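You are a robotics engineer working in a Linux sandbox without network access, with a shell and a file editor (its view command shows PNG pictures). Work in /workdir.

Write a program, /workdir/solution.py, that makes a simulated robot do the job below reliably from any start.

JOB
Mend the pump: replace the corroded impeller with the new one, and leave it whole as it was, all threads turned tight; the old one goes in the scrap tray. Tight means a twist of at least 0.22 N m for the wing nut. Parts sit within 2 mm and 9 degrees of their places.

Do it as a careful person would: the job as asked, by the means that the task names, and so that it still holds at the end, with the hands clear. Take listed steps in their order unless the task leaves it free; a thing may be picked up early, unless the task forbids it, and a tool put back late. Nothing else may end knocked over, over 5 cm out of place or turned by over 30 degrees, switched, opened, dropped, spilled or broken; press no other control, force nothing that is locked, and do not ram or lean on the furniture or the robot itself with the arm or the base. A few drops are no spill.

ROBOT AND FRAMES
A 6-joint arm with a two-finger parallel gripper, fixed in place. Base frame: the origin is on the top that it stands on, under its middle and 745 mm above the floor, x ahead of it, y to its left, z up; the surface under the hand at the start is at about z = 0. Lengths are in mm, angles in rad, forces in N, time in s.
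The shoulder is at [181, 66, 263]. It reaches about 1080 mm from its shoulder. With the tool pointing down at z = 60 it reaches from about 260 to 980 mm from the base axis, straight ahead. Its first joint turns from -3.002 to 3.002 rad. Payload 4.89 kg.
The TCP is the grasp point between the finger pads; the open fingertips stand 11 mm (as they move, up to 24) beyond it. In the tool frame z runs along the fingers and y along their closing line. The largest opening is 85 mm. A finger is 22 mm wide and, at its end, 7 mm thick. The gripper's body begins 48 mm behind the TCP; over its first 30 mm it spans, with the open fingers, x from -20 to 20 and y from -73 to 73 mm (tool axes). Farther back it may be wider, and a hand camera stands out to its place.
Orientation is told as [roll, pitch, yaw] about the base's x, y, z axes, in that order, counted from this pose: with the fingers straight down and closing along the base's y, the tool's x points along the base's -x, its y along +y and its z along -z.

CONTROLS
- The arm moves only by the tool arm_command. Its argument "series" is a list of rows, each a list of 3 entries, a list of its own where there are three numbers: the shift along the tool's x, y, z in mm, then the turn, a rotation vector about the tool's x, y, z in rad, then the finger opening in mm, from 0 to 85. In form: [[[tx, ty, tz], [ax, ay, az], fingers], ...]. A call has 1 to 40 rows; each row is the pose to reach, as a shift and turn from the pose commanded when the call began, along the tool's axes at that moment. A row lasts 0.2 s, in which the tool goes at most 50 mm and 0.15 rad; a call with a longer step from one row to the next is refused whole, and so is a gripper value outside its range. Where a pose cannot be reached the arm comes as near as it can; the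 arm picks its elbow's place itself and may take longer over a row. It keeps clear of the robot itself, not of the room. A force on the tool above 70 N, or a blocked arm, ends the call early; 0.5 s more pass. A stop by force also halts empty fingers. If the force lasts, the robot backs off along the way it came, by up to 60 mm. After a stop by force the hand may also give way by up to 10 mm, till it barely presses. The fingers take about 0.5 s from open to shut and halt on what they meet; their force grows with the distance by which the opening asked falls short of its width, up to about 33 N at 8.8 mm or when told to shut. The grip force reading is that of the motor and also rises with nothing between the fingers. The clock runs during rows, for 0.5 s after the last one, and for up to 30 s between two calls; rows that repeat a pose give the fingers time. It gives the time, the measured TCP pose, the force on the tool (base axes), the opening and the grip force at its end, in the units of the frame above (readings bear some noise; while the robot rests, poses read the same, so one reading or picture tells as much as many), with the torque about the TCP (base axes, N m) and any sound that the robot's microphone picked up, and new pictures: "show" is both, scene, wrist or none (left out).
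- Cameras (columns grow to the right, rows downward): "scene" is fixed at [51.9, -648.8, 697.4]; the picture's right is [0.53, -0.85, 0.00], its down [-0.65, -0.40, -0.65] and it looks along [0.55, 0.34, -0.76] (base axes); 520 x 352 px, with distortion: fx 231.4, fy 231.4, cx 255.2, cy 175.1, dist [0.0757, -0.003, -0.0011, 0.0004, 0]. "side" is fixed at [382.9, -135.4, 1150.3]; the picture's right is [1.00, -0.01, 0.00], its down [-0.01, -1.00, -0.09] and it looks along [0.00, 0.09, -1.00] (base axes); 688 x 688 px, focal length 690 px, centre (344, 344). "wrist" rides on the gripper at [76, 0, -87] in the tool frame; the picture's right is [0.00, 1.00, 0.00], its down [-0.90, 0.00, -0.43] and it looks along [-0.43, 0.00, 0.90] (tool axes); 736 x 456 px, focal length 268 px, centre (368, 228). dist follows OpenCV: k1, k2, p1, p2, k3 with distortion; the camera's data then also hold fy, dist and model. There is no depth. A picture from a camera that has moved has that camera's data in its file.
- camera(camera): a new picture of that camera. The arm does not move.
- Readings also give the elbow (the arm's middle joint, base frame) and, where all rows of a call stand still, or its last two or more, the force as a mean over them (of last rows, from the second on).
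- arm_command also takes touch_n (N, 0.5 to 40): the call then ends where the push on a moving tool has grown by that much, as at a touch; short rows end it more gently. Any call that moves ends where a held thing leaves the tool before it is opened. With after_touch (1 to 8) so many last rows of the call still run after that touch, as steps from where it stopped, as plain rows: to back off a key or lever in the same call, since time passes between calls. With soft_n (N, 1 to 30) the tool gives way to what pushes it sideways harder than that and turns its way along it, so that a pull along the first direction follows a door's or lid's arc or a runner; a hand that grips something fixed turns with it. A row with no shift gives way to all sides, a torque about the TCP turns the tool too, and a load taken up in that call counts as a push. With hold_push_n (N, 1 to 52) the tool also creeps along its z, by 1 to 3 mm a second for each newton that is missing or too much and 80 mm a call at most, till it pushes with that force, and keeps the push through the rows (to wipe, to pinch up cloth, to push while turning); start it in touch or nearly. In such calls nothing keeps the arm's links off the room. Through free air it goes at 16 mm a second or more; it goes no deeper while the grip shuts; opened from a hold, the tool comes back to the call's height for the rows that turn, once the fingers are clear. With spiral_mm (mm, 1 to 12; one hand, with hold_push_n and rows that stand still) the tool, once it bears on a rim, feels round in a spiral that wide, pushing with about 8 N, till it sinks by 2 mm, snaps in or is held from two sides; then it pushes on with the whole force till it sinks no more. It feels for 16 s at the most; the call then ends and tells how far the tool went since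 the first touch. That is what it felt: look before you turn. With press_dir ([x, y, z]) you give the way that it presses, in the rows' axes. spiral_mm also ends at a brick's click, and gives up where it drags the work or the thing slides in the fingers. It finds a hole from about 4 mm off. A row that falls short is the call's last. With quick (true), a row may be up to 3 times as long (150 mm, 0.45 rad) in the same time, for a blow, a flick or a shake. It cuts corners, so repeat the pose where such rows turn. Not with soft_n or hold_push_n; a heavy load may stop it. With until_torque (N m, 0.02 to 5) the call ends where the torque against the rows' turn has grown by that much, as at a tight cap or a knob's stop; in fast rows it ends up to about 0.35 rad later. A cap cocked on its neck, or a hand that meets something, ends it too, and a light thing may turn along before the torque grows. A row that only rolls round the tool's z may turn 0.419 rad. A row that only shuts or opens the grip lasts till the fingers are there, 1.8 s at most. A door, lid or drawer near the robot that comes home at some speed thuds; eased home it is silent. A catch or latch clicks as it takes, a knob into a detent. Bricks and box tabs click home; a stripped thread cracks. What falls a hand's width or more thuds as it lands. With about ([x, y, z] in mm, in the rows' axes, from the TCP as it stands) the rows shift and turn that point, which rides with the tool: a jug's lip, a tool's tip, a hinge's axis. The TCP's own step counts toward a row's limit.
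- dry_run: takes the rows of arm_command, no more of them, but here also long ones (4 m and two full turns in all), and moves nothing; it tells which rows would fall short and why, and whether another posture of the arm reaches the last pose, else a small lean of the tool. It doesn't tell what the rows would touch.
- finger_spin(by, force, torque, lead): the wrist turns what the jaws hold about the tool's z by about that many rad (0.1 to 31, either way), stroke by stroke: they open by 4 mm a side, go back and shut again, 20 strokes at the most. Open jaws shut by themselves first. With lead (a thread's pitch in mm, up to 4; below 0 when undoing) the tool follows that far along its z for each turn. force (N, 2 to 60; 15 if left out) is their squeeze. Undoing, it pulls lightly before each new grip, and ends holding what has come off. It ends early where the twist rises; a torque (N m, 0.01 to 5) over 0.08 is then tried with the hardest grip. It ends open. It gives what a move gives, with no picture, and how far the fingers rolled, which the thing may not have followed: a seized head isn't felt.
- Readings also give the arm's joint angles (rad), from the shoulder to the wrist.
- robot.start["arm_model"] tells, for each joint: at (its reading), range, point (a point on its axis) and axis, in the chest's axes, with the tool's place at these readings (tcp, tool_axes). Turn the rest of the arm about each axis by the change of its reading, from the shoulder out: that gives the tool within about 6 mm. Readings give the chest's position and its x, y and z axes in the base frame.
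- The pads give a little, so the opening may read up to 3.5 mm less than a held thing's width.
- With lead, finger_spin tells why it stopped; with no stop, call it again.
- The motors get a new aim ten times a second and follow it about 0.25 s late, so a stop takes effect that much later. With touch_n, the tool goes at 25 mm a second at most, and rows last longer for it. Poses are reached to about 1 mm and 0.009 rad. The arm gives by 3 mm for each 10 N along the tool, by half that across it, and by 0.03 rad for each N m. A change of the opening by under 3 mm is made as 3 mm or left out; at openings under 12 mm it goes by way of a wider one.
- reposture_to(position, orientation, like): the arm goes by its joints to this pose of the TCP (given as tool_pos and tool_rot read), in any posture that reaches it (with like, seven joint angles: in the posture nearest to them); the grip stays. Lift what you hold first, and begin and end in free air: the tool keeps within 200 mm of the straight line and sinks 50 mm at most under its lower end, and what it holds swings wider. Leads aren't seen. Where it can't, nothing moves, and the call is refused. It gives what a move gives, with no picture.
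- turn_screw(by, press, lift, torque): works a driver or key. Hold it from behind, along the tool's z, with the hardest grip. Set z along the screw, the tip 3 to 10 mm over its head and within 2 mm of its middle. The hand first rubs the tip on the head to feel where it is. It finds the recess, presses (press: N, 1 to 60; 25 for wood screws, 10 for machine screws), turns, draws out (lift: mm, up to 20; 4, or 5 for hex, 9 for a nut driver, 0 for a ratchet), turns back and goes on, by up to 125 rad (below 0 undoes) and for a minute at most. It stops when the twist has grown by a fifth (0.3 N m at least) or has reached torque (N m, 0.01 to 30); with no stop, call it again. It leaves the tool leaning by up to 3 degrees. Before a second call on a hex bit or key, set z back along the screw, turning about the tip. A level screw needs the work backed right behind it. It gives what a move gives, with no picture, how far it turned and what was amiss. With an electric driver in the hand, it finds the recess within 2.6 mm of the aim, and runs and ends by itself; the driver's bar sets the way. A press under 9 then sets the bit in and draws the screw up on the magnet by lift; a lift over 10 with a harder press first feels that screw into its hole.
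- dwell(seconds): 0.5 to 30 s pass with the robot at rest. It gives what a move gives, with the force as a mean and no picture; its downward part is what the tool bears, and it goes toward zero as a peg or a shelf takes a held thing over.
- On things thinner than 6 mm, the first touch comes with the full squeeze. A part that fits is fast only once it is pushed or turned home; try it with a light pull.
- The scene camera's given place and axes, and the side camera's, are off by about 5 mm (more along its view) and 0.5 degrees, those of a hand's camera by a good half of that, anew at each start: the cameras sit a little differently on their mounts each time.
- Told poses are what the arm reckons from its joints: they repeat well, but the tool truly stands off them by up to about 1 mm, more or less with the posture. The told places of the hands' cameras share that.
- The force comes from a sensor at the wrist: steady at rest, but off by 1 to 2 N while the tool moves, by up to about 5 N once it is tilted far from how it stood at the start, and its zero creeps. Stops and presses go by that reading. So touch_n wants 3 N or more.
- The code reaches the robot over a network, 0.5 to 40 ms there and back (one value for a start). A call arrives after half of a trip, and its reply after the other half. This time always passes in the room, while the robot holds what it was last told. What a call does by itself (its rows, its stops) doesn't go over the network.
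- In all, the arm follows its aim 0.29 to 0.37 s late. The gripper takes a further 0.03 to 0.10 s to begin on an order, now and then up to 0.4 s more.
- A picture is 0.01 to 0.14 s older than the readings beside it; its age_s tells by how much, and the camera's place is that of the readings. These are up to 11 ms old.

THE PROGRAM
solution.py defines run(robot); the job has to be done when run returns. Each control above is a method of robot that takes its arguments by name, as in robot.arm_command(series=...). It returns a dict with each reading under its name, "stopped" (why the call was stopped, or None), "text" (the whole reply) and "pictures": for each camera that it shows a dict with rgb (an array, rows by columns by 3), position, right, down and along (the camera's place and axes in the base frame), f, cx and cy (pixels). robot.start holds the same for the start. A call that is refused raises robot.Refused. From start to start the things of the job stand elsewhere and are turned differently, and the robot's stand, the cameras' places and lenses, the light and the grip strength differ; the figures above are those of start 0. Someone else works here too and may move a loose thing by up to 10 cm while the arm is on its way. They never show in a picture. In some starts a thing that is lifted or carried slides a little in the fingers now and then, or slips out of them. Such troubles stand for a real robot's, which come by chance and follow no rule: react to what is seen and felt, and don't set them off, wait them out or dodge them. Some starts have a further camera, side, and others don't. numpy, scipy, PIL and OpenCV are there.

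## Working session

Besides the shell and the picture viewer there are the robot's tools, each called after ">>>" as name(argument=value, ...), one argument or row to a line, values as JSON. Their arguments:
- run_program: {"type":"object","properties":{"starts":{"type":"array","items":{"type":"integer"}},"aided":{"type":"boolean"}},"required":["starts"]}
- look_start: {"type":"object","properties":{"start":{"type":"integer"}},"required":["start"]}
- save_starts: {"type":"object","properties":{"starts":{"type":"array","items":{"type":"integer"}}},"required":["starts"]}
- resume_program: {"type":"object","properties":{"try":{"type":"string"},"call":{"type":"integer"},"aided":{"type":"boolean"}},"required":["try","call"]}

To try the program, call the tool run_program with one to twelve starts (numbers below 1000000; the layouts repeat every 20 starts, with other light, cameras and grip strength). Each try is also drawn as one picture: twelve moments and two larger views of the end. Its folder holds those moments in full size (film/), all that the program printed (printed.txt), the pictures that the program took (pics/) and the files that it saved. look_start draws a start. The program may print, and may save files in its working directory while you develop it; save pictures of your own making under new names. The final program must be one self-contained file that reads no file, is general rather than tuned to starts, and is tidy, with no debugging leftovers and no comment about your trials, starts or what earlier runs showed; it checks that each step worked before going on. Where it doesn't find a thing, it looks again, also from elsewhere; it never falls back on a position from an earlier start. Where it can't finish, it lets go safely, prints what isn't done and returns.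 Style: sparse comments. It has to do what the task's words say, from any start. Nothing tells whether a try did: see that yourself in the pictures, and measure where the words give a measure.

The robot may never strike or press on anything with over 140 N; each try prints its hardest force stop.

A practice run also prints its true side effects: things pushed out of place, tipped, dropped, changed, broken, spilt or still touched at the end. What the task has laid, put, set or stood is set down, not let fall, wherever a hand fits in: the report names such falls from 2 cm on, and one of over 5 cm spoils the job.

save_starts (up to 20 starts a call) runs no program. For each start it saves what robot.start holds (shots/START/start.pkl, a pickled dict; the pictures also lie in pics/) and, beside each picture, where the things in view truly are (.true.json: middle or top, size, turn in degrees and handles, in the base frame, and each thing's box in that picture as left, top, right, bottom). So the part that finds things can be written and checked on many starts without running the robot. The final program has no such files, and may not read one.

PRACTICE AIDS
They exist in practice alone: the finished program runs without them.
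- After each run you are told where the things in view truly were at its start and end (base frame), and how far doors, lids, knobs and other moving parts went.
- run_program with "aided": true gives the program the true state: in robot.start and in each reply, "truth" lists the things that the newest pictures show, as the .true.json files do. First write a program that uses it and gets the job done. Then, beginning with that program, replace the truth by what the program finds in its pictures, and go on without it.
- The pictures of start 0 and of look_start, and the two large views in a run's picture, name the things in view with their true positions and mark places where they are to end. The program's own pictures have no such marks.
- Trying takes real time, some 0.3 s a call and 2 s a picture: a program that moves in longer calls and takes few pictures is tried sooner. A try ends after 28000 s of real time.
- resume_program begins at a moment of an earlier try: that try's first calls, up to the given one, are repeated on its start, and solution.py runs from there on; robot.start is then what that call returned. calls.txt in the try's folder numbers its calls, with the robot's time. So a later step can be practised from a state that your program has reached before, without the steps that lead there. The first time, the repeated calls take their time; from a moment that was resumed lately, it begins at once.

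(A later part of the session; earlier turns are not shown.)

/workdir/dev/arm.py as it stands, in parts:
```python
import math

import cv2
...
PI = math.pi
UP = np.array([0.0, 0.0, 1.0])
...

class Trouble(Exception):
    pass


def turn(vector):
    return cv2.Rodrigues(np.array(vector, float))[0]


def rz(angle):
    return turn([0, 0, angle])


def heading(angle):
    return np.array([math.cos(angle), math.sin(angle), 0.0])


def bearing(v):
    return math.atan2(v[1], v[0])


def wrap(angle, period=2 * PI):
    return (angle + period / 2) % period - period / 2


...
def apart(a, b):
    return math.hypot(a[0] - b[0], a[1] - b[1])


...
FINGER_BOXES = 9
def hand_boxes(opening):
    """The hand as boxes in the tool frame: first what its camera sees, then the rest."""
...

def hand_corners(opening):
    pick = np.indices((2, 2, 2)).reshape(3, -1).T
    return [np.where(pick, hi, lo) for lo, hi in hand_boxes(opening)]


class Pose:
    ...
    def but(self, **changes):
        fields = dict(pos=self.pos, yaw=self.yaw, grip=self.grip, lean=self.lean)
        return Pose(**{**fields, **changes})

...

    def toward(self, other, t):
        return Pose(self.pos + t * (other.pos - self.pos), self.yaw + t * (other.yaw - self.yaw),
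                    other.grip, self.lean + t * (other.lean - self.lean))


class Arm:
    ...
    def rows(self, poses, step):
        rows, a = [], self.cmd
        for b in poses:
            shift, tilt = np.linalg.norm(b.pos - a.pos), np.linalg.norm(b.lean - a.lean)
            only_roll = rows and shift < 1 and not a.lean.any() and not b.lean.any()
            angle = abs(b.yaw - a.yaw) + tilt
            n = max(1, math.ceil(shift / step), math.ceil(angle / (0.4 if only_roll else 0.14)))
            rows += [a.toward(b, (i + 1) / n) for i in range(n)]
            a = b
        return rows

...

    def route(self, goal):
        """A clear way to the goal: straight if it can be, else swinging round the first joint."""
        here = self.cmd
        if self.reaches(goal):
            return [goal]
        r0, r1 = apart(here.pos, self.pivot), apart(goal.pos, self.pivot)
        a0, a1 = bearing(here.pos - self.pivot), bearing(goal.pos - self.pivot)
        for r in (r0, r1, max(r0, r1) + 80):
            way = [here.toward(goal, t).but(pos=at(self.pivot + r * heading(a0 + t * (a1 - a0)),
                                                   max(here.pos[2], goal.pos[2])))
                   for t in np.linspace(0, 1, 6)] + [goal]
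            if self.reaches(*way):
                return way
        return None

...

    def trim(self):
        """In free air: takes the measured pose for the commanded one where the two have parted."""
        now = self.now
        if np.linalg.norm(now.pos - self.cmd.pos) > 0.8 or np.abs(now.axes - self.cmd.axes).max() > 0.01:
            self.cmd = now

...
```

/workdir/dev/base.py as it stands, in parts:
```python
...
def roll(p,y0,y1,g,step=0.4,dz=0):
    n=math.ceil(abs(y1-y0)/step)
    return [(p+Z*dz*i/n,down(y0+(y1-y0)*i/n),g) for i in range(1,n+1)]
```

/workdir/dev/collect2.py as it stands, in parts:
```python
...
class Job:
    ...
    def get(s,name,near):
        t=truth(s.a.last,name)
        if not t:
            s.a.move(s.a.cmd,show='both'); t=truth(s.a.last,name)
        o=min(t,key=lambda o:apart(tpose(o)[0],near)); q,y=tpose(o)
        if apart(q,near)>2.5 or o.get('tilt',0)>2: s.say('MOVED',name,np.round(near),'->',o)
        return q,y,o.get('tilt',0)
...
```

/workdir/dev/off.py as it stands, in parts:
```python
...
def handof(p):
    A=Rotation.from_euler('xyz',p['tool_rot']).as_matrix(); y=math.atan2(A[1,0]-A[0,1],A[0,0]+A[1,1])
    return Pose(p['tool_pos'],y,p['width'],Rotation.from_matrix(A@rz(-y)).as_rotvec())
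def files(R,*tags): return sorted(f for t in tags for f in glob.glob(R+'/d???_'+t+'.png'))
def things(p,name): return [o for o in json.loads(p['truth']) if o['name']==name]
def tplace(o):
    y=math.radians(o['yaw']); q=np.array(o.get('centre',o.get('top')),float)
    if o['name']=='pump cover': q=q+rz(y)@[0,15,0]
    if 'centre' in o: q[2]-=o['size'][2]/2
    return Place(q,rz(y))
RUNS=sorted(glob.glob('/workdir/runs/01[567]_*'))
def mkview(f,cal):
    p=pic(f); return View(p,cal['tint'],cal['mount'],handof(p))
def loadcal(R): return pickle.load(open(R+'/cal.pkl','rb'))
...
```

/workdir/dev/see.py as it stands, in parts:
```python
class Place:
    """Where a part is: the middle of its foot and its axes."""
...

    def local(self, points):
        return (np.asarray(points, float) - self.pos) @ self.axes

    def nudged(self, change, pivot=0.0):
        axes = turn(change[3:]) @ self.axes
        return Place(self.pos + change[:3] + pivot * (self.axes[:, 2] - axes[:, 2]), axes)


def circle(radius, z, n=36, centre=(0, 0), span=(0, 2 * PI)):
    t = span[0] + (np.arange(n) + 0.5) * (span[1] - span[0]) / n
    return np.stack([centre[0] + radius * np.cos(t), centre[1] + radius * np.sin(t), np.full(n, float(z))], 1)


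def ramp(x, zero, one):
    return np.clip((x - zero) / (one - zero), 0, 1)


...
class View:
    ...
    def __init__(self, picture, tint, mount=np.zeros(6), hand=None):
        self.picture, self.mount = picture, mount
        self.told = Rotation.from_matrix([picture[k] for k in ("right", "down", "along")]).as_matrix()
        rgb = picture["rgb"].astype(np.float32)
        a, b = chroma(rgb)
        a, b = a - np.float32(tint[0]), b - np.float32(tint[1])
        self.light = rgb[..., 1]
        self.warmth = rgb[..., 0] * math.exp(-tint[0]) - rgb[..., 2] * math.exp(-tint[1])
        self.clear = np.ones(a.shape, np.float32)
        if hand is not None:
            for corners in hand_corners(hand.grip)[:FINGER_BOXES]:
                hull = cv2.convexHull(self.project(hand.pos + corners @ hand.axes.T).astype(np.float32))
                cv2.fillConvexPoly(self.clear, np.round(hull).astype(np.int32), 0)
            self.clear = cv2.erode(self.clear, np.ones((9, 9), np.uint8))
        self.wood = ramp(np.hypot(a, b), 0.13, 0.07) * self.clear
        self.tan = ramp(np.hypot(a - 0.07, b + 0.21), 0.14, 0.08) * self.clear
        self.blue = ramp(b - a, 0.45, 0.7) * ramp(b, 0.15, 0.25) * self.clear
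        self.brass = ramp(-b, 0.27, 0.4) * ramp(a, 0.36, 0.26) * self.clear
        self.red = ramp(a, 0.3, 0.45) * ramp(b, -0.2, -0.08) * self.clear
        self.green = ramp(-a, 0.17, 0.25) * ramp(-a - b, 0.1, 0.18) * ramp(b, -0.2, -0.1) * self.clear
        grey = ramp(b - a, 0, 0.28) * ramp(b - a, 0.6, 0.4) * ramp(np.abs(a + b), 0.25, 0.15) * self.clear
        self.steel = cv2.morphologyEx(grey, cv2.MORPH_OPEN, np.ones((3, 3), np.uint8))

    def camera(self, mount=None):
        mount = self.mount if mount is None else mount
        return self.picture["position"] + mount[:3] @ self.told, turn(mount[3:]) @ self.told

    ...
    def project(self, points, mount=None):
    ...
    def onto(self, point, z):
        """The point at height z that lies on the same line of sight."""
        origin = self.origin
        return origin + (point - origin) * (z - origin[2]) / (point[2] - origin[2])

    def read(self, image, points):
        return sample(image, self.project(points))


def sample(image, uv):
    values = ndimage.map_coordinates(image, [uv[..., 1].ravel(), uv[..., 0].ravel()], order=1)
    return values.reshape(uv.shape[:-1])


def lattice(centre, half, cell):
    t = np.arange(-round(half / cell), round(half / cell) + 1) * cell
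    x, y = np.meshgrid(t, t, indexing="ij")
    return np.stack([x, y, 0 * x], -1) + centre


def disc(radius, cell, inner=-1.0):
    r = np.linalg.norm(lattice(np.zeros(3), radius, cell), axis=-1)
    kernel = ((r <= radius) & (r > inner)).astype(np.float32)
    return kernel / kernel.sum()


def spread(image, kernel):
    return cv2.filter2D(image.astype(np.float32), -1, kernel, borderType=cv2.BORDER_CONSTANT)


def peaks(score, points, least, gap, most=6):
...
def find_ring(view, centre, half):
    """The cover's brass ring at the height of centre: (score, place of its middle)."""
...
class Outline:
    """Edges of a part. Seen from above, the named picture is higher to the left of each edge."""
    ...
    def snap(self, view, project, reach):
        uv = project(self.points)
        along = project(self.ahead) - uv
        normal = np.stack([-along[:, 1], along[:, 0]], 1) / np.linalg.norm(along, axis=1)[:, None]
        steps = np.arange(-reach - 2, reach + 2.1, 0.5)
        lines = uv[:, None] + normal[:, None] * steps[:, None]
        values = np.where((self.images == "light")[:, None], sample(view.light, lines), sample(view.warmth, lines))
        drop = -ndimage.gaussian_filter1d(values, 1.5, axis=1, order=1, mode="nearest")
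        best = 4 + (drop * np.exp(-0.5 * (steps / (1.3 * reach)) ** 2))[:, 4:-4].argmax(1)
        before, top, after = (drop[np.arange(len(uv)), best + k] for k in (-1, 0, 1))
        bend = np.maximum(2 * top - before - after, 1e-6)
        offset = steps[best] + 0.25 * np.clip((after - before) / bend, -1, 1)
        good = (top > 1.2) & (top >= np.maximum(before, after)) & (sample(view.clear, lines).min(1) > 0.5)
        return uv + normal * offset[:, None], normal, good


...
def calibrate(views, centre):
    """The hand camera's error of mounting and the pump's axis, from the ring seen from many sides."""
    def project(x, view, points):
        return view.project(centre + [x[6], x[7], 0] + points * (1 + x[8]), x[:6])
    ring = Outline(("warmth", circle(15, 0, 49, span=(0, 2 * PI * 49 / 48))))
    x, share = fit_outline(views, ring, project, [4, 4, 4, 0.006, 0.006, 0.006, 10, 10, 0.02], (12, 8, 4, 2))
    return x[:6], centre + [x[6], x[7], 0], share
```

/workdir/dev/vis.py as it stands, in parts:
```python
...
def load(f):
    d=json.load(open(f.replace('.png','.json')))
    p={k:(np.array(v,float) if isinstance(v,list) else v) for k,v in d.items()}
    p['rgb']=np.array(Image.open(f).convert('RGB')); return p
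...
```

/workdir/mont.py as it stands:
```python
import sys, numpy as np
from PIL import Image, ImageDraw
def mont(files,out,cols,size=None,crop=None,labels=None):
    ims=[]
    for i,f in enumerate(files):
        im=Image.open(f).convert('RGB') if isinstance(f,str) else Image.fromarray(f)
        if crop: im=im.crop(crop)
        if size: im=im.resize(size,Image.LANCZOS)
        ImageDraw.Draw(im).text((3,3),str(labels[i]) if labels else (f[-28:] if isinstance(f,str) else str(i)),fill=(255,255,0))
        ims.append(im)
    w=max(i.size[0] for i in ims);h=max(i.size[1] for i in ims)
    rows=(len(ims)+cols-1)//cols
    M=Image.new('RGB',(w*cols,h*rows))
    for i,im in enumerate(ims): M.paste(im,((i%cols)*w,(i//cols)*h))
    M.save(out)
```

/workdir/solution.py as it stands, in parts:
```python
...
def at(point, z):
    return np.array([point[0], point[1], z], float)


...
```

View /workdir/v/a.png

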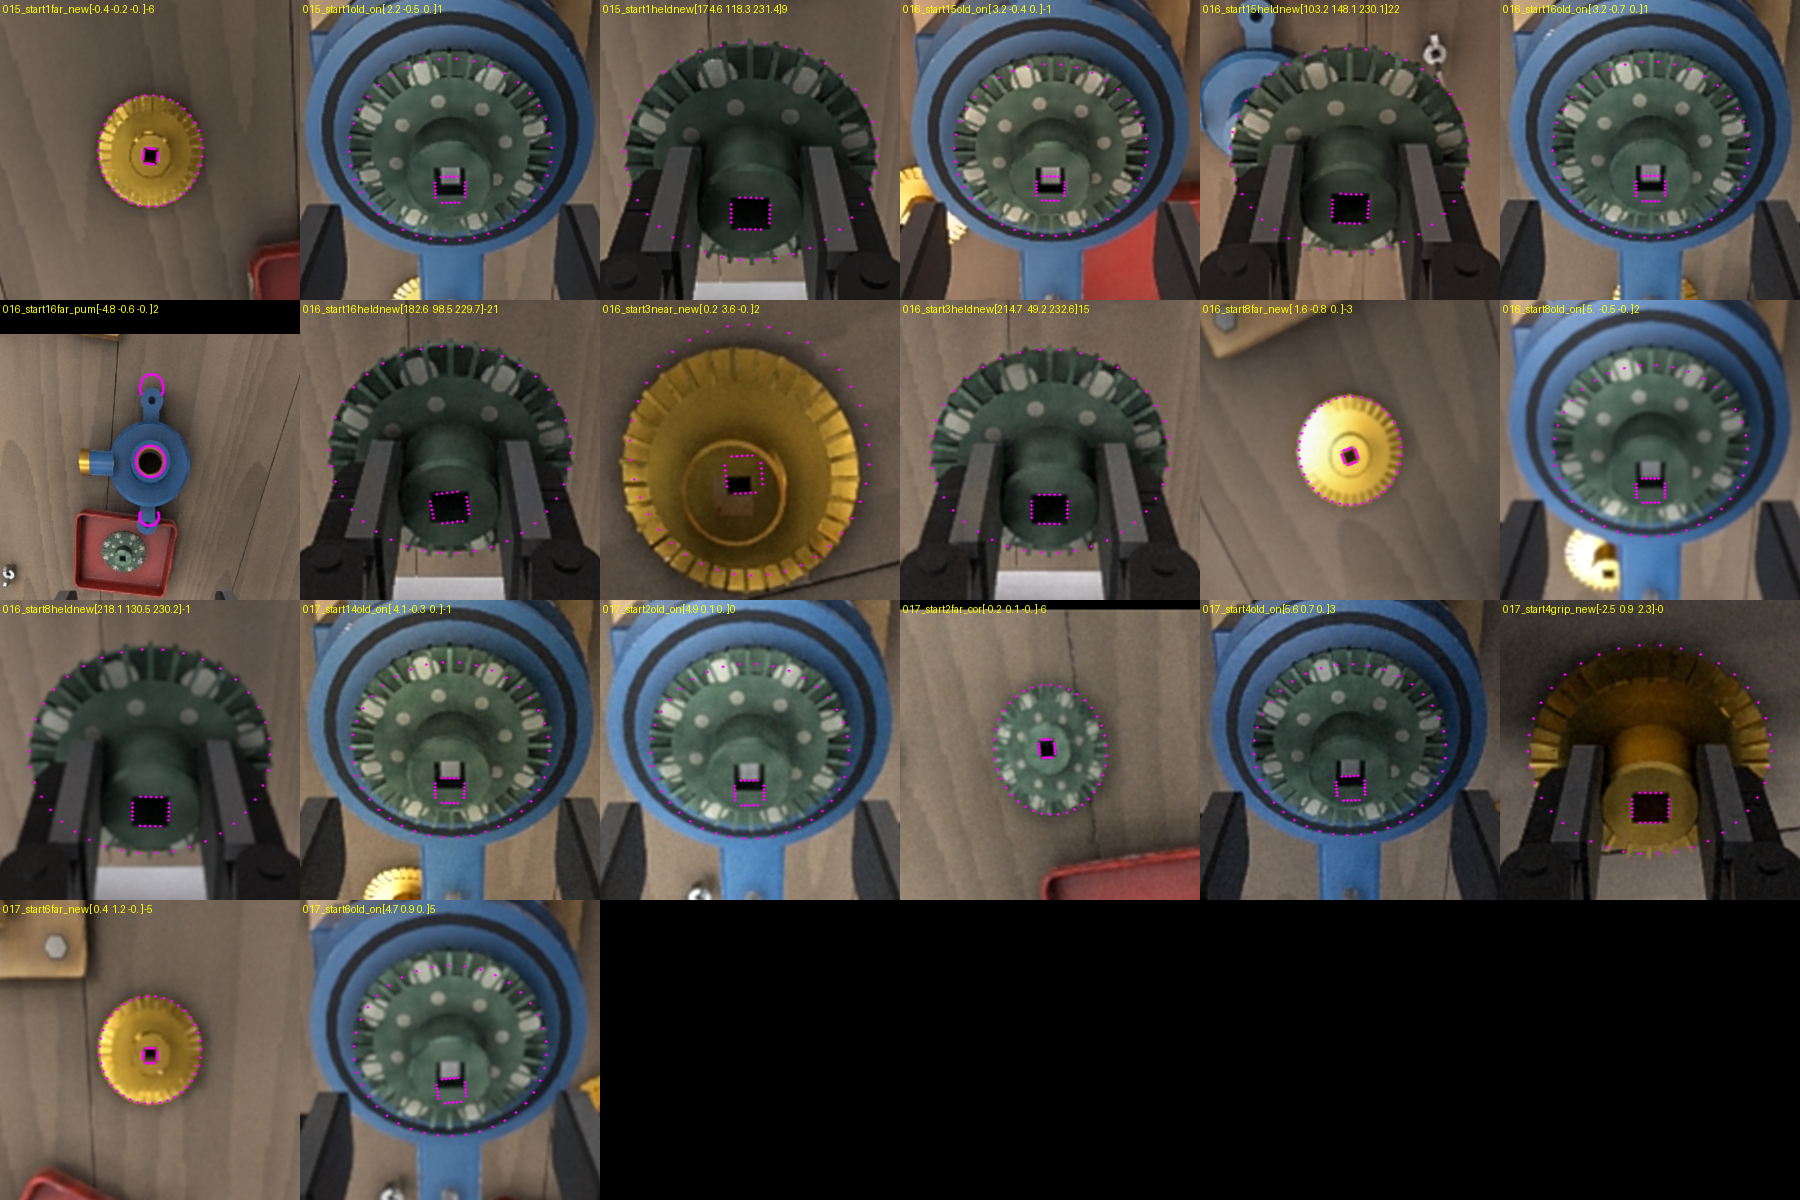

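```bash
cd /workdir
grep -h -i "spiral\|sank\|felt" runs/01[567]_*/printed.txt | cut -c1-330 | sed 's/^ *[0-9.]* //' | head -8; echo; grep -h "" runs/017_start4/calls.txt | sed -n '1,6p' | cut -c1-300; grep -rh -i "fall short" runs/*/printed.txt | cut -c1-500 | shuf -n 5 --random-source=/bin/ls; grep -rh -i "first touch" runs/00[6-9]*/printed.txt runs/01[0-4]*/printed.txt | cut -c1-600 | head -5
```

```text
spiral | pos [278.1, -119.8, 201.5] w 4.0 F [0.6, -0.8, 1.9] T [0.04, -0.02, 0.01] stopped in row 2: it sank and bears again, or is held from two sides; the commanded pose is now the measured one {'the tool went since the first touch': [-0.2, 0.1, 0.0], 'stopped in row 2': 'it sank and bears again, or is held from two sid
  held sp wing nut [  0.8  -0.5 -24.5] dyaw 0.1 tilt 0 | pos [278.1, -119.8, 201.5] w 4.0 F [0.6, -0.8, 1.9] T [0.04, -0.02, 0.01] stopped in row 2: it sank and bears again, or is held from two sides; the commanded pose is now the measured one {'the tool went since the first touch': [-0.2, 0.1, 0.0], 'stopped in row 2': '
spiral | pos [374.9, -216.0, 201.6] w 4.0 F [-0.4, 0.2, 0.9] T [0.01, -0.13, 0.0] stopped in row 2: it sank and bears again, or is held from two sides; the commanded pose is now the measured one {'the tool went since the first touch': [-0.1, 0.0, -0.1], 'stopped in row 2': 'it sank and bears again, or is held from two sid
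  held sp wing nut [  0.1  -0.  -24.6] dyaw -0.1 tilt 0 | pos [374.9, -216.0, 201.6] w 4.0 F [-0.4, 0.2, 0.9] T [0.01, -0.13, 0.0] stopped in row 2: it sank and bears again, or is held from two sides; the commanded pose is now the measured one {'the tool went since the first touch': [-0.1, 0.0, -0.1], 'stopped in row 2': 
spiral | pos [212.6, -432.4, 201.5] w 4.0 F [1.2, 0.6, 0.5] T [-0.07, 0.01, 0.0] stopped in row 2: it sank and bears agai {'the tool went since the first touch': [-0.2, 0.2, -0.1]}
  held sp wing nut [ -0.7   0.1 -24.5] dyaw 0.0 tilt 0 | pos [212.6, -432.4, 201.5] w 4.0 F [1.2, 0.6, 0.5] T [-0.07, 0.01, 0.0] stopped in row 2: it sank and bears agai {'the tool went since the first touch': [-0.2, 0.2, -0.1]}
spiral | pos [211.0, -567.7, 201.9] w 4.0 F [1.3, -1.1, 1.5] T [-0.09, 0.07, -0.02] stopped in row 2: it sank and bears agai {'the tool went since the first touch': [-0.1, 0.2, -0.1]}
  held sp wing nut [  1.    0.2 -24.9] dyaw 0.0 tilt 0 | pos [211.0, -567.7, 201.9] w 4.0 F [1.3, -1.1, 1.5] T [-0.09, 0.07, -0.02] stopped in row 2: it sank and bears agai {'the tool went since the first touch': [-0.1, 0.2, -0.1]}

1 0.1 s dry_run
2 2.9 s arm_command
3 6.7 s arm_command
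4 13.2 s arm_command
5 15.0 s arm_command
6 17.3 s arm_command
-2.3 {'stopped': None, 'would fall short': "row 2 (row 2: the arm would meet the robot's body; short by 64.0 mm and 0.0 rad; no clear posture reaches the last pose from here; it does with the tool turned by [0.175, 0.192, 0.0] rad about the base axes)", 'truth': [{'name': 'new impeller', 'centre': [450.0, -135.0, 13.0], 'size': [62.0, 62.0, 25.0], 'yaw': -66.0, 'tilt': 0, 'foot_top_z': [0.0, 25.0]}, {'name': 'pump cover', 'centre': [281.0, -144.0, 176.0], 'size': [160.0, 122.0, 52.0], 'yaw': -45
-0.785 {'stopped': None, 'would fall short': "row 2 (row 2: the arm would meet the robot's body; short by 37.0 mm and 0.0 rad; no clear posture reaches the last pose from here; it does with the tool turned by [-0.192, 0.192, 0.0] rad about the base axes)", 'truth': [{'name': 'new impeller', 'centre': [450.0, -135.0, 13.0], 'size': [62.0, 62.0, 25.0], 'yaw': -66.0, 'tilt': 0, 'foot_top_z': [0.0, 25.0]}, {'name': 'pump cover', 'centre': [281.0, -144.0, 176.0], 'size': [160.0, 122.0, 52.0], 'yaw': 
0.78 {'stopped': None, 'would fall short': "row 2 (row 2: the arm would meet the robot's body; short by 68.0 mm and 0.0 rad; no clear posture reaches the last pose from here; it does with the tool turned by [-0.192, 0.192, 0.0] rad about the base axes)", 'truth': [{'name': 'new impeller', 'centre': [450.0, -135.0, 13.0], 'size': [62.0, 62.0, 25.0], 'yaw': -66.0, 'tilt': 0, 'foot_top_z': [0.0, 25.0]}, {'name': 'pump cover', 'centre': [281.0, -144.0, 176.0], 'size': [160.0, 122.0, 52.0], 'yaw': -4
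2  t 314.7 cmd [ 445.5 -216.1  211. ] pos [445.2, -216.3, 202.4] [-0.004, -0.003, 0.787] F [0.6, 0.0, 0.9] T [0.0, 0.02, -0.01] w 4.0 29.5 j -1.609 STOP stopped in row 2: it sank and bears again, or is held from two sides; the commanded pose is now the measured one {'mean force': [-2.06, -0.55, 6.49], 'the tool went since the first touch': [-0.3, 0.0, -0.1], 'stopped in row 2': 'it sank and bears again, or is held from two sides; the commanded pose is now the measured one'}
5  t 322.1 cmd [ 446.5 -217.1  211. ] pos [445.1, -216.2, 202.6] [-0.002, -0.002, 0.787] F [-0.3, -1.3, 1.2] T [0.09, -0.04, -0.01] w 4.0 29.3 j -1.607 STOP stopped in row 2: it sank and bears again, or is held from two sides; the commanded pose is now the measured one {'mean force': [0.14, -0.27, 6.6], 'the tool went since the first touch': [-1.1, 0.8, -4.9], 'stopped in row 2': 'it sank and bears again, or is held from two sides; the commanded pose is now the measured one'}
8  t 327.2 cmd [ 446.5 -215.   211. ] pos [445.3, -216.1, 202.4] [-0.004, 0.002, 0.787] F [-0.2, -0.9, 1.4] T [0.06, -0.06, 0.01] w 4.0 29.5 j -1.606 STOP stopped in row 2: it sank and bears again, or is held from two sides; the commanded pose is now the measured one {'mean force': [-1.59, -0.9, 5.79], 'the tool went since the first touch': [-1.4, -0.6, -5.3], 'stopped in row 2': 'it sank and bears again, or is held from two sides; the commanded pose is now the measured one'}
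11  t 332.9 cmd [ 443.4 -215.4  211. ] pos [444.9, -215.8, 202.8] [-0.014, 0.002, 0.785] F [0.5, -1.1, 1.0] T [0.0, -0.05, 0.0] w 4.0 29.2 j -1.606 STOP stopped in row 2: it sank and bears again, or is held from two sides; the commanded pose is now the measured one {'mean force': [0.51, -0.43, 6.27], 'the tool went since the first touch': [1.9, -0.9, -5.4], 'stopped in row 2': 'it sank and bears again, or is held from two sides; the commanded pose is now the measured one'}
14  t 339.4 cmd [ 447.6 -218.2  211. ] pos [445.2, -215.7, 202.9] [-0.009, 0.005, 0.787] F [0.1, -0.8, 1.2] T [0.06, -0.05, 0.0] w 4.0 29.1 j -1.602 STOP stopped in row 2: it sank and bears again, or is held from two sides; the commanded pose is now the measured one {'mean force': [-1.16, 0.38, 6.34], 'the tool went since the first touch': [-2.4, 2.3, -5.9], 'stopped in row 2': 'it sank and bears again, or is held from two sides; the commanded pose is now the measured one'}
```

```bash
cd /workdir && cat > dev/t8.py <<'EOF'
exec(open('/workdir/dev/off.py').read())
for s in range(20):
    T=[o for f in sorted(glob.glob(f'shots/{s}/pics/*.true.json')) for o in json.load(open(f))['things']]
    c=tplace([o for o in T if o['name']=='pump cover'][0]); c=Place(at(c.pos,0),c.axes)
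    d={o['name']:c.local(np.array(o.get('centre',o.get('top')),float))[:2].round() for o in T}
    print(s,c.pos[:2].round(),round(math.degrees(c.yaw)),'base',c.local([0,0,0])[:2].round(),{k[:9]:v.astype(int).tolist() for k,v in d.items() if k not in('pump cover','wing nut','corroded impeller')})
EOF
python3 dev/t8.py; python3 -c "
from mont import mont
mont(['shots/%d/pics/'%s+[f for f in __import__('os').listdir('shots/%d/pics'%s) if f.endswith('side.png')][0] for s in (0,3,12,13,15,16)],'v/a.png',3,size=(500,500))"
```

```text
0 [ 398. -168.] -45 base [-400. -162.] {'new impel': [62, 168], 'scrap tra': [197, 150]}
1 [ 327. -168.] -45 base [-350. -112.] {'new impel': [204, -15], 'scrap tra': [325, 103]}
2 [ 362. -345.] -45 base [-500.  -11.] {'new impel': [139, 223], 'scrap tra': [325, 104]}
3 [ 256. -309.] -45 base [-400.   38.] {'new impel': [166, 52], 'scrap tra': [326, 103], 'pump leaf': [-317, 352]}
4 [ 292. -274.] -45 base [-400.  -12.] {'new impel': [151, 106], 'scrap tra': [325, 103]}
5 [ 433. -345.] -45 base [-550.  -62.] {'new impel': [144, 199], 'scrap tra': [260, 38]}
6 [ 292. -203.] -45 base [-350.  -62.] {'new impel': [132, 111], 'scrap tra': [280, 67]}
7 [ 362. -345.] -45 base [-500.  -11.] {'new impel': [193, 10], 'scrap tra': [325, 104]}
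8 [ 256. -239.] -45 base [-350.  -11.] {'new impel': [164, -26], 'scrap tra': [325, 104]}
9 [ 327. -309.] -45 base [-450.  -12.] {'new impel': [172, 47], 'scrap tra': [325, 102]}
10 [ 292. -274.] -45 base [-400.  -12.] {'new impel': [180, -16], 'scrap tra': [254, 134]}
11 [ 433. -274.] -45 base [-500. -112.] {'new impel': [161, 131], 'scrap tra': [325, 103], 'pump leaf': [-344, 273]}
12 [ 292. -133.] -45 base [-301. -112.] {'new impel': [113, 111], 'scrap tra': [284, 70]}
13 [ 212. -500.] -90 base [-500. -212.] {'new impel': [201, -22], 'scrap tra': [110, 139]}
14 [ 327. -168.] -45 base [-350. -112.] {'new impel': [207, -37], 'scrap tra': [325, 103]}
15 [ 212. -500.] -90 base [-500. -212.] {'new impel': [119, -86], 'scrap tra': [167, 62]}
16 [ 162. -450.] -90 base [-450. -162.] {'new impel': [199, 4], 'scrap tra': [325, 103]}
17 [ 292. -274.] -45 base [-400.  -12.] {'new impel': [163, 207], 'scrap tra': [325, 103]}
18 [ 362. -203.] -45 base [-400. -112.] {'new impel': [181, 8], 'scrap tra': [326, 103]}
19 [ 362. -203.] -45 base [-400. -112.] {'new impel': [195, -33], 'scrap tra': [326, 103]}
```

View /workdir/v/a.png

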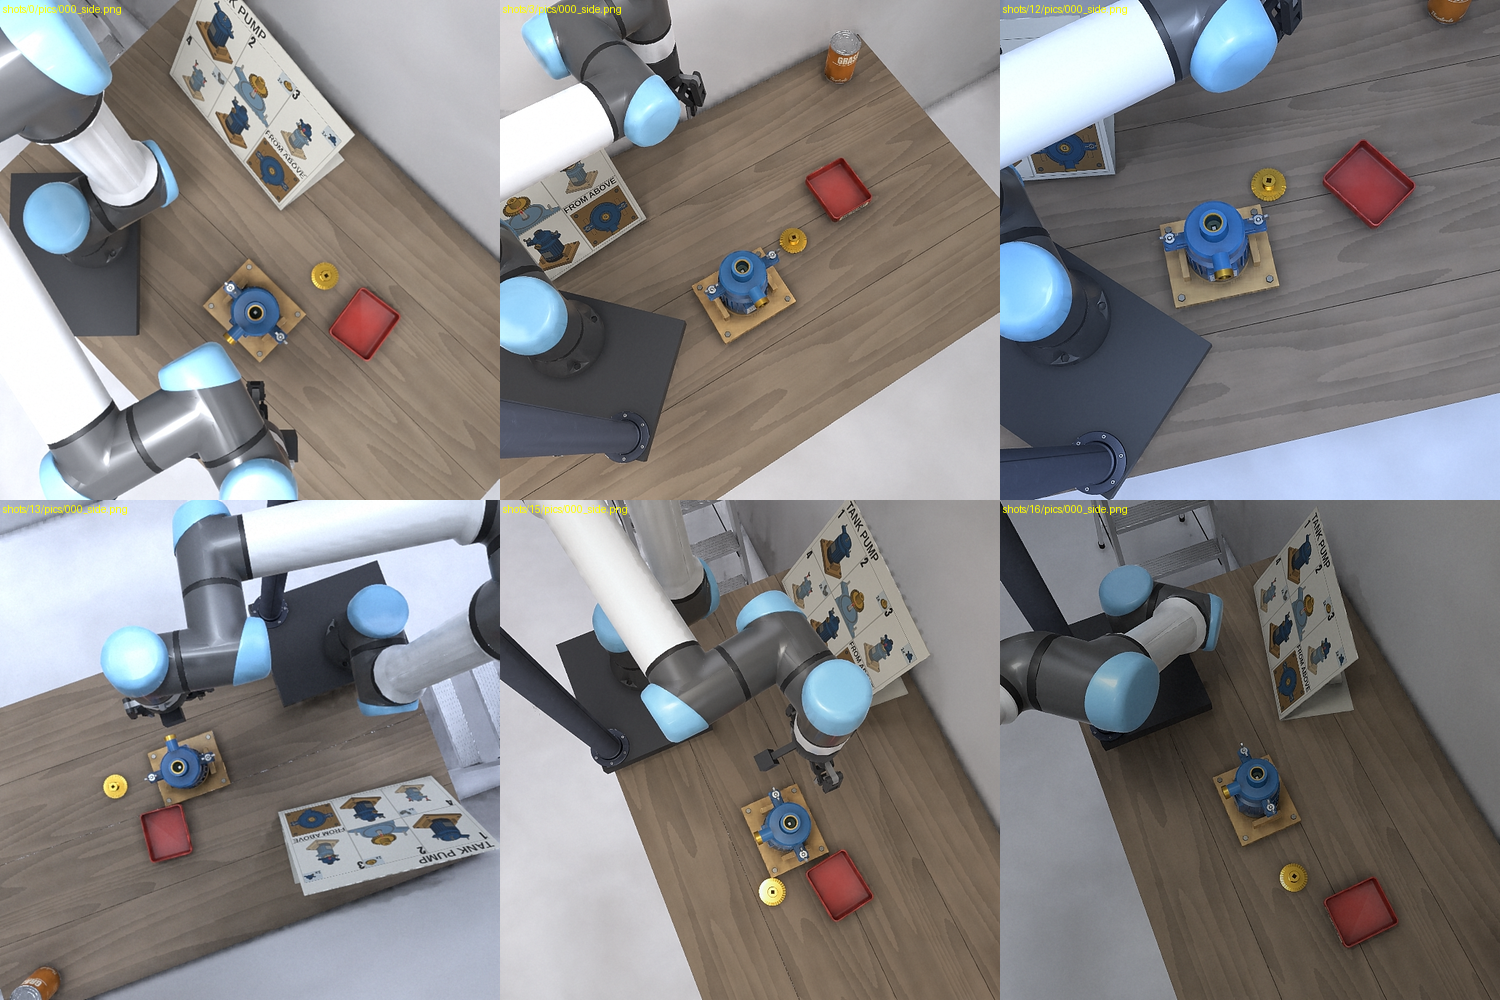

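```bash
cd /workdir && python3 - <<'EOF'
s=open('dev/arm.py').read()
i=s.index('    def route(self, goal):'); j=s.index('    def trim(self):')
s=s[:i]+'''    def lines(self, goal):
        """Ways to the goal: the straight one, then swings round the first joint."""
        here = self.cmd
        yield [here, goal]
        r0, r1 = apart(here.pos, self.pivot), apart(goal.pos, self.pivot)
        a0, a1 = bearing(here.pos - self.pivot), bearing(goal.pos - self.pivot)
        for r in (max(r0, r1), min(r0, r1), max(r0, r1) + 80, max(r0, r1) + 180):
            yield [here] + [here.toward(goal, t).but(pos=at(self.pivot + r * heading(a0 + t * (a1 - a0)),
                                                           max(here.pos[2], goal.pos[2])))
                            for t in np.linspace(0, 1, 5)] + [goal]

'''+s[j:]
s=s.replace("only_roll = rows and shift < 1 and not a.lean.any() and not b.lean.any()","only_roll = rows and shift < 1 and tilt < 1e-6")
s=s.replace('''class Trouble(Exception):
    pass
''','''class Missed(Exception):
    """Something went wrong that another attempt may mend."""


class Trouble(Exception):
    """The job can't be finished."""
''')
s=s.replace('''    def toward(self, other, t):''','''    def backed(self, distance):
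        return self.but(pos=self.pos - distance * self.axes[:, 2])

    def toward(self, other, t):''')
s=s.replace('''def hand_corners(opening):
    pick = np.indices((2, 2, 2)).reshape(3, -1).T
    return [np.where(pick, hi, lo) for lo, hi in hand_boxes(opening)]
''','''def box_points(low, high, gap):
    ticks = [np.linspace(a, b, math.ceil((b - a) / gap) + 1) for a, b in zip(low, high)]
    return np.stack(np.meshgrid(*ticks), -1).reshape(-1, 3)


@functools.lru_cache(maxsize=None)
def hand_points(opening):
    return np.vstack([box_points(low, high, 11 if high[2] > -30 else 19) for low, high in hand_boxes(opening)])
''')
s=s.replace("import math\n","import functools\nimport math\n",1)
open('dev/arm.py','w').write(s)

s=open('dev/see.py').read()
s=s.replace('''            for corners in hand_corners(hand.grip)[:FINGER_BOXES]:
                hull = cv2.convexHull(self.project(hand.pos + corners @ hand.axes.T).astype(np.float32))
''','''            for box in hand_boxes(hand.grip)[:FINGER_BOXES]:
                corners = hand.pos + box_points(*box, 1000) @ hand.axes.T
                hull = cv2.convexHull(self.project(corners).astype(np.float32))
''')
s=s.replace('''    def local(self, points):
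        return (np.asarray(points, float) - self.pos) @ self.axes
''','''    def local(self, points):
        return (np.asarray(points, float) - self.pos) @ self.axes

    def within(self, frame):
        return Place((self.pos - frame.pos) @ frame.axes, frame.axes.T @ self.axes)

    def carried(self, frame):
        return Place(frame.pos + frame.axes @ self.pos, frame.axes @ self.axes)
''')
s=s.replace('''def ramp(x, zero, one):''','''def arc(radius, z, n, centre=(0, 0), span=(0, 2 * PI)):
    half = (span[1] - span[0]) / n / 2
    return circle(radius, z, n + 1, centre, (span[0] - half, span[1] + half))


def square(side, z, margin=1.2):
    edge = np.linspace([side / 2, margin - side / 2, z], [side / 2, side / 2 - margin, z], 6)
    return [edge @ rz(k * PI / 2).T for k in range(4)]


def ramp(x, zero, one):''')
s=s.replace('''ring = Outline(("warmth", circle(15, 0, 49, span=(0, 2 * PI * 49 / 48))))''','''ring = Outline(("warmth", arc(14.8, 0, 48)))''')
open('dev/see.py','w').write(s)
EOF
python3 - <<'EOF'
import json,glob
for s in (0,13):
    print([o for f in sorted(glob.glob(f'/workdir/shots/{s}/pics/*.true.json')) for o in json.load(open(f))['things'] if 'tray' in o['name']][:2])
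EOF
cat > dev/parts.py <<'EOF'


def nut_faces():
    """The wing nut as quads that run anticlockwise seen from outside."""
    quads = []
    section = [(7.5, 0), (7.3, 11), (3.6, 11), (3.6, 0)]
    for low, high in zip(section, section[1:] + section[:1]):
        a, b = circle(*low, 16), circle(*high, 16)
        quads += list(np.stack([a, np.roll(a, -1, 0), np.roll(b, -1, 0), b], 1))
    wing = np.array([(7, 0, 1.5), (16, 0, 9), (17, 0, 19), (13.5, 0, 22), (9, 0, 20), (6, 0, 11)], float)
    a, b = wing - [0, 2, 0], wing + [0, 2, 0]
    sides = [a[[0, 1, 2, 3]], a[[0, 3, 4, 5]], b[[3, 2, 1, 0]], b[[5, 4, 3, 0]]]
    sides += list(np.stack([b, np.roll(b, -1, 0), np.roll(a, -1, 0), a], 1)[:5])
    quads = np.array(quads + sides + [q * [-1, -1, 1] for q in sides])
    normals = np.cross(quads[:, 2] - quads[:, 0], quads[:, 3] - quads[:, 1])
    return quads, normals / np.linalg.norm(normals, axis=1)[:, None]


NUT_QUADS, NUT_NORMALS = nut_faces()


class NutPatch:
    """The part of a picture round a nut. Steel looks grey where it mirrors the room, not the table."""

    def __init__(self, view, point):
        self.view, self.eye = view, view.origin
        self.scale = view.picture["f"] / max(60.0, (point - self.eye) @ view.camera()[1][2])
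        half = int(31 * self.scale) + 3
        self.corner = np.round(view.project(point)) - half
        self.size = 2 * half + 1
        shift = np.float32([[1, 0, -self.corner[0]], [0, 1, -self.corner[1]]])
        self.steel, self.clear = (cv2.warpAffine(m, shift, (self.size,) * 2) for m in (view.steel, view.clear))

    def draw(self, place):
        quads, normals = place(NUT_QUADS), NUT_NORMALS @ place.axes.T
        sight = quads.mean(1) - self.eye
        far = np.linalg.norm(sight, axis=1)
        facing = (sight * normals).sum(1) / far
        shade = 0.25 + 0.75 * ramp(sight[:, 2] / far - 2 * facing * normals[:, 2], -0.45, 0.15)
        uv = np.round(((self.view.project(quads) - self.corner) * 3 + 1) * 16).astype(np.int32)
        canvas = np.zeros((3 * self.size,) * 2, np.uint8)
        for i in np.argsort(-far):
            if facing[i] < 0:
                cv2.fillConvexPoly(canvas, uv[i], int(255 * shade[i]), cv2.LINE_8, 4)
        small = cv2.resize(canvas, (self.size,) * 2, interpolation=cv2.INTER_AREA)
        return cv2.GaussianBlur(small.astype(np.float32) / 255, (0, 0), 0.8)

    def likeness(self, place):
        drawn = self.draw(place)
        weight = self.clear * cv2.GaussianBlur(drawn, (0, 0), 3 * self.scale).clip(0, 0.02)
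        total = weight.sum() + 1e-6
        a, b = (m - (m * weight).sum() / total for m in (drawn, self.steel))
        return float((a * b * weight).sum() / math.sqrt((a * a * weight).sum() * (b * b * weight).sum() + 1e-9))

    def slide(self, place):
        """The best likeness for any small shift of the drawing, and that shift in space."""
        reach = int(10 * self.scale) + 1
        drawn = self.draw(place)[reach:-reach, reach:-reach]
        _, best, _, (u, v) = cv2.minMaxLoc(cv2.matchTemplate(self.steel, drawn, cv2.TM_CCOEFF_NORMED))
        return best, np.array([u - reach, v - reach, 0]) @ self.view.camera()[1] / self.scale


def best_yaw(foot, period, score):
    return max((Place(foot, rz(yaw)) for yaw in np.arange(0, period, 0.02)), key=score)


ON_A_LEVEL = (5, 5, 0.01, 1e-4, 1e-4, 0.2)
ANY_WAY = (5, 5, 8, 0.15, 0.15, 0.2)


class Thing:
    """solids are rounded boxes (x, y, half x, half y, radius, top); hold is the TCP's height in the plain grasp."""

    middle = 0.0

    def __init__(self, name):
        self.name, self.place, self.lost = name, None, True

    def seen(self, place):
        self.place, self.lost = place, False

    @property
    def centre(self):
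        return self.place([0, 0, self.middle])

    def blobs(self, view, image, points, inner, outer):
        """How well a patch of that material, within a ring free of it, stands at each point."""
        score = np.zeros(points.shape[:-1])
        some = view.read(cv2.blur(image, (9, 9)), points) > 0.1
        near = points[some][:, None]
        core = np.vstack([circle(inner, 0, 12), circle(0.65 * inner, 0, 6)])
        score[some] = view.read(image, near + core).mean(-1) - view.read(image, near + circle(outer, 0, 16)).mean(-1)
        return score.clip(0)


class Nut(Thing):
    solids = [(0, 0, 0, 0, 18, 22)]
    points = np.unique(NUT_QUADS.reshape(-1, 3), axis=0)
    radius, middle, hold, opening, width, period = 17, 9.0, 36.0, 22, 4, PI
    ATTITUDES = [rz(a) @ turn([tilt, 0, 0]) @ rz(spin - a) for tilt in np.radians([0, 25, 50, 72, 92, 115, 140, 170])
                 for a in np.linspace(0, 2 * PI, 1 + int(17 * math.sin(tilt)), endpoint=False)
                 for spin in np.arange(8) * PI / 8]

    def signs(self, view, points):
        return self.blobs(view, view.steel, points, 6.5, 27)

    def match(self, views, centre, attitudes, free, tries=1):
        patches = [NutPatch(view, centre) for view in views]

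        def about(point, axes):
            return Place(point - self.middle * axes[:, 2], axes)

        def rough(axes):
            scores, shifts = zip(*(patch.slide(about(centre, axes)) for patch in patches))
            points = [centre + s if 2 in free else v.onto(centre + s, centre[2]) for v, s in zip(views, shifts)]
            return about(np.mean(points, 0), axes), np.mean(scores)

        def polish(guess):
            def place(x):
                return guess.nudged(x @ np.diag([1, 1, 1, 0.08, 0.08, 0.08])[free], self.middle)
            simplex = np.vstack([np.zeros(len(free)), np.eye(len(free))])
            result = optimize.minimize(lambda x: -np.mean([patch.likeness(place(x)) for patch in patches]),
                                       simplex[0], method="Nelder-Mead",
                                       options=dict(initial_simplex=simplex, xatol=0.04, fatol=1e-3, maxfev=500))
            return place(result.x), -result.fun

        guesses = sorted(map(rough, attitudes), key=lambda r: -r[1])[:tries]
        return max((polish(guess) for guess, _ in guesses), key=lambda r: r[1])

    def refit(self, views, place):
        turns = np.arange(0, PI if place.tilt < 0.1 else 2 * PI, PI / 12)
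        place, score = self.match(views, place([0, 0, self.middle]), [rz(a) @ place.axes for a in turns], [0, 1, 5])
        return place if score > 0.68 else None

    def examine(self, views, centre):
        points = centre + box_points((-24, -24, -24), (24, 24, 24), 2.5)
        points = points[points[:, 2] > 4]
        centre = points[np.prod([self.signs(view, points) for view in views], 0).argmax()]
        place, score = self.match(views, centre, self.ATTITUDES, [0, 1, 2, 3, 4, 5], 6)
        return place if score > 0.68 else None

    def handles(self):
        """Other ways to grip it: (yaw, pinched point, depth of the pads, width, best angle to its axis)."""
        x, y = self.place.axes[:, 0], self.place.axes[:, 1]
        if abs(y[2]) < 0.65:
            for twist in (0, -0.3, 0.3, -0.6, 0.6):
                yield bearing(y) + PI / 2 + twist, self.place([0, 0, 6.5]), 4, 15, 0.0
        if abs(x[2]) < 0.45:
            lying = self.place.tilt > 1.2
            yield bearing(x) + PI / 2, self.place([0, 0, 13]), 4 + 17 * abs(x[2]), 33, PI / 2 * lying


class Round(Thing):
    """A part that is gripped by a round neck."""

    def handles(self):
        for yaw in np.arange(12) * PI / 12:
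            yield yaw, self.place([0, 0, self.neck]), self.depth, self.width, 0.0

    def refit(self, views, place):
        guess = self.rough(views, place.pos) if place.tilt < 0.1 else place
        if guess is not None:
            place, share = fit_place(views, self.edges, guess, ON_A_LEVEL, reaches=self.reaches)
            return place if share > self.least else None

    def examine(self, views, centre):
        fits = []
        for dz in (0, 10, 20, -10):
            guess = self.rough(views[:1], views[0].onto(centre, centre[2] + dz) - self.middle * UP)
            if guess is not None:
                fits.append(fit_place(views, self.edges, guess, ANY_WAY, self.middle, (12, 8, 5, 3, 2)))
        place, share = max(fits, key=lambda fit: fit[1], default=(None, 0))
        return place if share > self.least else None


class Cover(Round):
    solids = [(0, 0, 0, 0, 47, 30), (0, 0, 0, 0, 20, 52), (0, 0, 68, 0, 12, 10), (0, -62, 15, 20, 0, 31)]
    points = np.vstack([circle(47, 0, 16), circle(12, 0, 8, (68, 0)), circle(12, 0, 8, (-68, 0)),
                        circle(15, 1, 8, (0, -68)), circle(20, 52, 12)])
    radius, middle, hold, opening, width, period, neck, depth = 82, 28.0, 54.0, 64, 40, PI, 43, 9
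    edges = Outline(("warmth", arc(14.8, 52, 40)), ("warmth", arc(12.2, 9.7, 24, (68, 0), (2.1, -2.1))),
                    ("warmth", arc(12.2, 9.7, 24, (-68, 0), (PI + 2.1, PI - 2.1))))
    reaches, least, play = (6, 3, 2), 0.3, (3, 3, 3, 0.005, 0.005, 0.1)

    def signs(self, view, points):
        return self.blobs(view, view.blue, points, 38, 100)

    def rough(self, views, foot):
        score, top = find_ring(views[0], foot + 52 * UP, 45)
        if score < 0.12:
            return None
        lugs = np.vstack([circle(7, 10, 8, (u, 0)) for u in (-68, -55, 55, 68)])
        beside = np.array([(u, v, 10) for u in (-68, -60, 60, 68) for v in (-19, 19)])
        outlet = np.array([(u, v, 27) for u in (-6, 0, 6) for v in (-73, -78)])
        return best_yaw(top - 52 * UP, 2 * PI, lambda place: sum(
            2 * view.read(view.blue, place(lugs)).mean() - view.read(view.blue, place(beside)).mean()
            + view.read(view.brass, place(outlet)).mean() for view in views))


class Impeller(Round):
    solids = [(0, 0, 0, 0, 31, 10), (0, 0, 0, 0, 12, 25)]
    points = np.vstack([circle(31, 0, 16), circle(12, 25, 8)])
    radius, middle, hold, opening, width, period, neck, depth = 31, 6.0, 35.5, 46, 24, PI / 2, 19, 5
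    reaches, least, play = (4, 2, 1.5), 0.3, (0.12, 0.5, 3, 0.005, 0.005, 0.1)

    def __init__(self, name, material):
        super().__init__(name)
        self.material = material
        self.edges = Outline((material, arc(31.2, 4, 40)), *[("light", edge[::-1]) for edge in square(8.2, 24.4)])

    def signs(self, view, points):
        return self.blobs(view, getattr(view, self.material), points, 24, 40)

    def rough(self, views, foot):
        view = views[0]
        points = lattice(foot + self.middle * UP, 40, 1.5)
        best = peaks(ndimage.gaussian_filter(self.signs(view, points), 3), points, 0.3, 200)
        if not best:
            return None
        points = lattice(at(best[0][1], foot[2] + 24.4), 16, 0.5)
        light = np.log(view.read(view.light, points) + 10)
        inner = (slice(20, -20),) * 2
        dark = spread(light, disc(9, 0.5, 6.5)) - spread(light, disc(4, 0.5))
        inside, outside = (np.vstack(square(side, 24.4, side / 2 - 3.2)) for side in (6.6, 10))
        return best_yaw(peaks(dark[inner], points[inner], -9, 50)[0][1] - 24.4 * UP, PI / 2, lambda place: (
            view.read(view.light, place(outside)) - view.read(view.light, place(inside))).mean())


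class Tray(Thing):
    solids = [(0, 0, 57, 67, 0, 4)] + [(s * 55, 0, 0, 65, 5, 28) for s in (-1, 1)] + [
        (0, s * 65, 55, 0, 5, 28) for s in (-1, 1)]
    middle = 20.0

    def signs(self, view, points):
        return self.blobs(view, view.red, points, 48, 100)

    def refit(self, views, place):
        points = lattice(at(place.pos, 26), 190, 3)
        red = np.mean([view.read(view.red, points) for view in views], 0)
        best = (0.0, None)
        for yaw in np.arange(24) * PI / 24:
            beyond = (np.abs(lattice(np.zeros(3), 105, 3) @ rz(yaw))[..., :2] - [57, 67]).max(-1)
            inside, outside = (beyond > -18) & (beyond < 0), (beyond > 0) & (beyond < 15)
            score = spread(red, (inside / inside.sum() - outside / outside.sum()).astype(np.float32))
            if score.max() > best[0]:
                best = (score.max(), Place(at(points.reshape(-1, 3)[score.argmax()], 0), rz(yaw)))
        return best[1] if best[0] > 0.5 else None

    def examine(self, views, centre):
        return self.refit(views, Place(centre, np.eye(3)))
EOF
python3 - <<'EOF'
s=open('/workdir/dev/see.py').read()
s=s.replace('''        values = np.where((self.images == "light")[:, None], sample(view.light, lines), sample(view.warmth, lines))
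''','''        values = np.zeros(lines.shape[:2])
        for name in set(self.images):
            gain = 1 if name in ("light", "warmth") else 60
            values[self.images == name] = gain * sample(getattr(view, name), lines[self.images == name])
''')
open('/workdir/dev/see.py','w').write(s)
EOF
cat > dev/t7.py <<'EOF'
exec(open('/workdir/dev/off.py').read())
rng=np.random.default_rng(0); res={}; ims=[];lab=[]
K={'new impeller':Impeller('n','brass'),'corroded impeller':Impeller('o','green'),'pump cover':Cover('c'),'wing nut':Nut('n'),'scrap tray inside':Tray('t')}
_fp=fit_place; last={}
def fit_place(*a,**k):
    r=_fp(*a,**k); last['s']=r[1]; return r
for R in RUNS:
    cal=loadcal(R)
    for t in ('far_new','mid_new','near_new','grip_new','new_on','old_on','far_cor','mid_cor','mid_pum','near_pum','grip_pum','cover_on','tray','put','mid_win'):
        for f in files(R,t):
            v=mkview(f,cal); p=v.picture; H=handof(p); t0=time.time()
            name='new impeller' if 'new' in t else 'pump cover' if 'pum' in t or 'cover' in t else 'scrap tray inside' if t=='tray' else 'wing nut' if 'win' in t else 'corroded impeller'
            if t=='put' and not 45<p['width']<55: continue
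            if not things(p,name): continue
            o=min(things(p,name),key=lambda o:apart(o.get('centre',o.get('top')),H.pos))
            T=tplace(o); k=K[name]
            if t=='tray': T.pos[2]=0
            pl=k.refit([v],Place(T.pos+np.r_[rng.uniform(-7,7,2),0],np.eye(3)))
            if pl is None: print('none',f,last); continue
            e=rz(-H.yaw)@(pl.pos-T.pos); ey=math.degrees(wrap(pl.yaw-T.yaw,2*PI if name=='pump cover' else getattr(k,'period',PI)))
            res.setdefault(t,[]).append([*e,ey,last.get('s',0),time.time()-t0])
for t,r in res.items():
    r=np.array(r); print('%-10s'%t,len(r),'mean',r.mean(0),'sd',r.std(0)[:5],'max',np.abs(r-r.mean(0)).max(0)[:4],'min %.2f'%r[:,4].min())
EOF
python3 dev/t7.py
```

```text
[{'name': 'scrap tray inside', 'top': [643.0, -202.0, 4.0], 'size': [100.0, 120.0], 'yaw': 142.0}, {'name': 'scrap tray inside', 'top': [643.0, -202.0, 4.0], 'size': [100.0, 120.0], 'yaw': 142.0}]
[{'name': 'scrap tray inside', 'top': [351.0, -610.0, 4.0], 'size': [100.0, 120.0], 'yaw': -95.0}, {'name': 'scrap tray inside', 'top': [351.0, -610.0, 4.0], 'size': [100.0, 120.0], 'yaw': -95.0}]
none /workdir/runs/016_start15/d040_grip_pum.png {'s': 0.2727272727272727}
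none /workdir/runs/016_start3/d031_near_new.png {'s': 0.11666666666666667}
none /workdir/runs/016_start8/d032_grip_new.png {'s': 0.3}
none /workdir/runs/016_start8/d040_grip_pum.png {'s': 0.2159090909090909}
none /workdir/runs/017_start17/d040_grip_pum.png {'s': 0.17045454545454544}
far_new    13 mean [ 0.24 -0.27  0.    0.12  0.68  0.11] sd [0.75 0.67 0.   1.62 0.09] max [1.59 1.4  0.   3.24] min 0.52
mid_new    13 mean [-0.1   0.17  0.   -0.26  0.61  0.12] sd [0.75 0.47 0.   1.05 0.14] max [1.31 1.38 0.   2.63] min 0.32
near_new   12 mean [-0.1   0.29  0.    0.04  0.57  0.12] sd [0.67 0.47 0.   0.87 0.14] max [1.41 1.13 0.   1.86] min 0.32
grip_new   11 mean [-0.5   0.28  0.   -0.28  0.46  0.14] sd [0.68 0.5  0.   1.4  0.08] max [0.99 1.01 0.   2.55] min 0.37
new_on     12 mean [ 0.09  0.12 -0.    3.04  0.62  0.12] sd [0.56 0.47 0.   5.94 0.05] max [ 0.78  0.87  0.   11.2 ] min 0.53
old_on     12 mean [-0.05 -0.11  0.    0.69  0.62  0.11] sd [0.52 0.39 0.   1.81 0.08] max [1.04 0.79 0.   4.33] min 0.47
mid_pum    12 mean [-0.01  0.02 -0.    0.07  0.93  0.19] sd [0.54 0.61 0.   0.37 0.06] max [0.95 1.38 0.   0.73] min 0.77
near_pum   12 mean [ 0.08 -0.03 -0.    0.09  0.76  0.19] sd [0.61 0.66 0.   0.37 0.12] max [1.33 1.31 0.   0.72] min 0.50
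grip_pum   8 mean [ 0.04  0.28  0.   -0.05  0.4   0.21] sd [0.51 0.53 0.   0.37 0.03] max [1.05 0.81 0.   0.51] min 0.36
cover_on   13 mean [ 0.26 -0.1   0.    0.02  0.8   0.18] sd [0.4  0.53 0.   0.14 0.07] max [0.74 0.89 0.   0.31] min 0.64
tray       12 mean [ 0.33  0.15  0.   -0.04  0.8   0.09] sd [0.83 1.04 0.   0.32 0.07] max [1.4  2.17 0.   0.96] min 0.64
put        12 mean [ 0.02 -0.05 -0.   -4.42  0.49  0.16] sd [0.61 0.46 0.   9.99 0.04] max [ 1.26  0.92  0.   17.73] min 0.42
mid_win    27 mean [ 0.23 -0.08  0.   -0.3   0.5   0.08] sd [0.51 0.66 0.   0.52 0.04] max [1.06 1.55 0.   1.13] min 0.42
far_cor    1 mean [ -0.04   0.06  -0.   -10.46   0.6    0.07] sd [0. 0. 0. 0. 0.] max [0. 0. 0. 0.] min 0.60
mid_cor    1 mean [-1.26  0.36 -0.   -6.82  0.73  0.07] sd [0. 0. 0. 0. 0.] max [0. 0. 0. 0.] min 0.73
```

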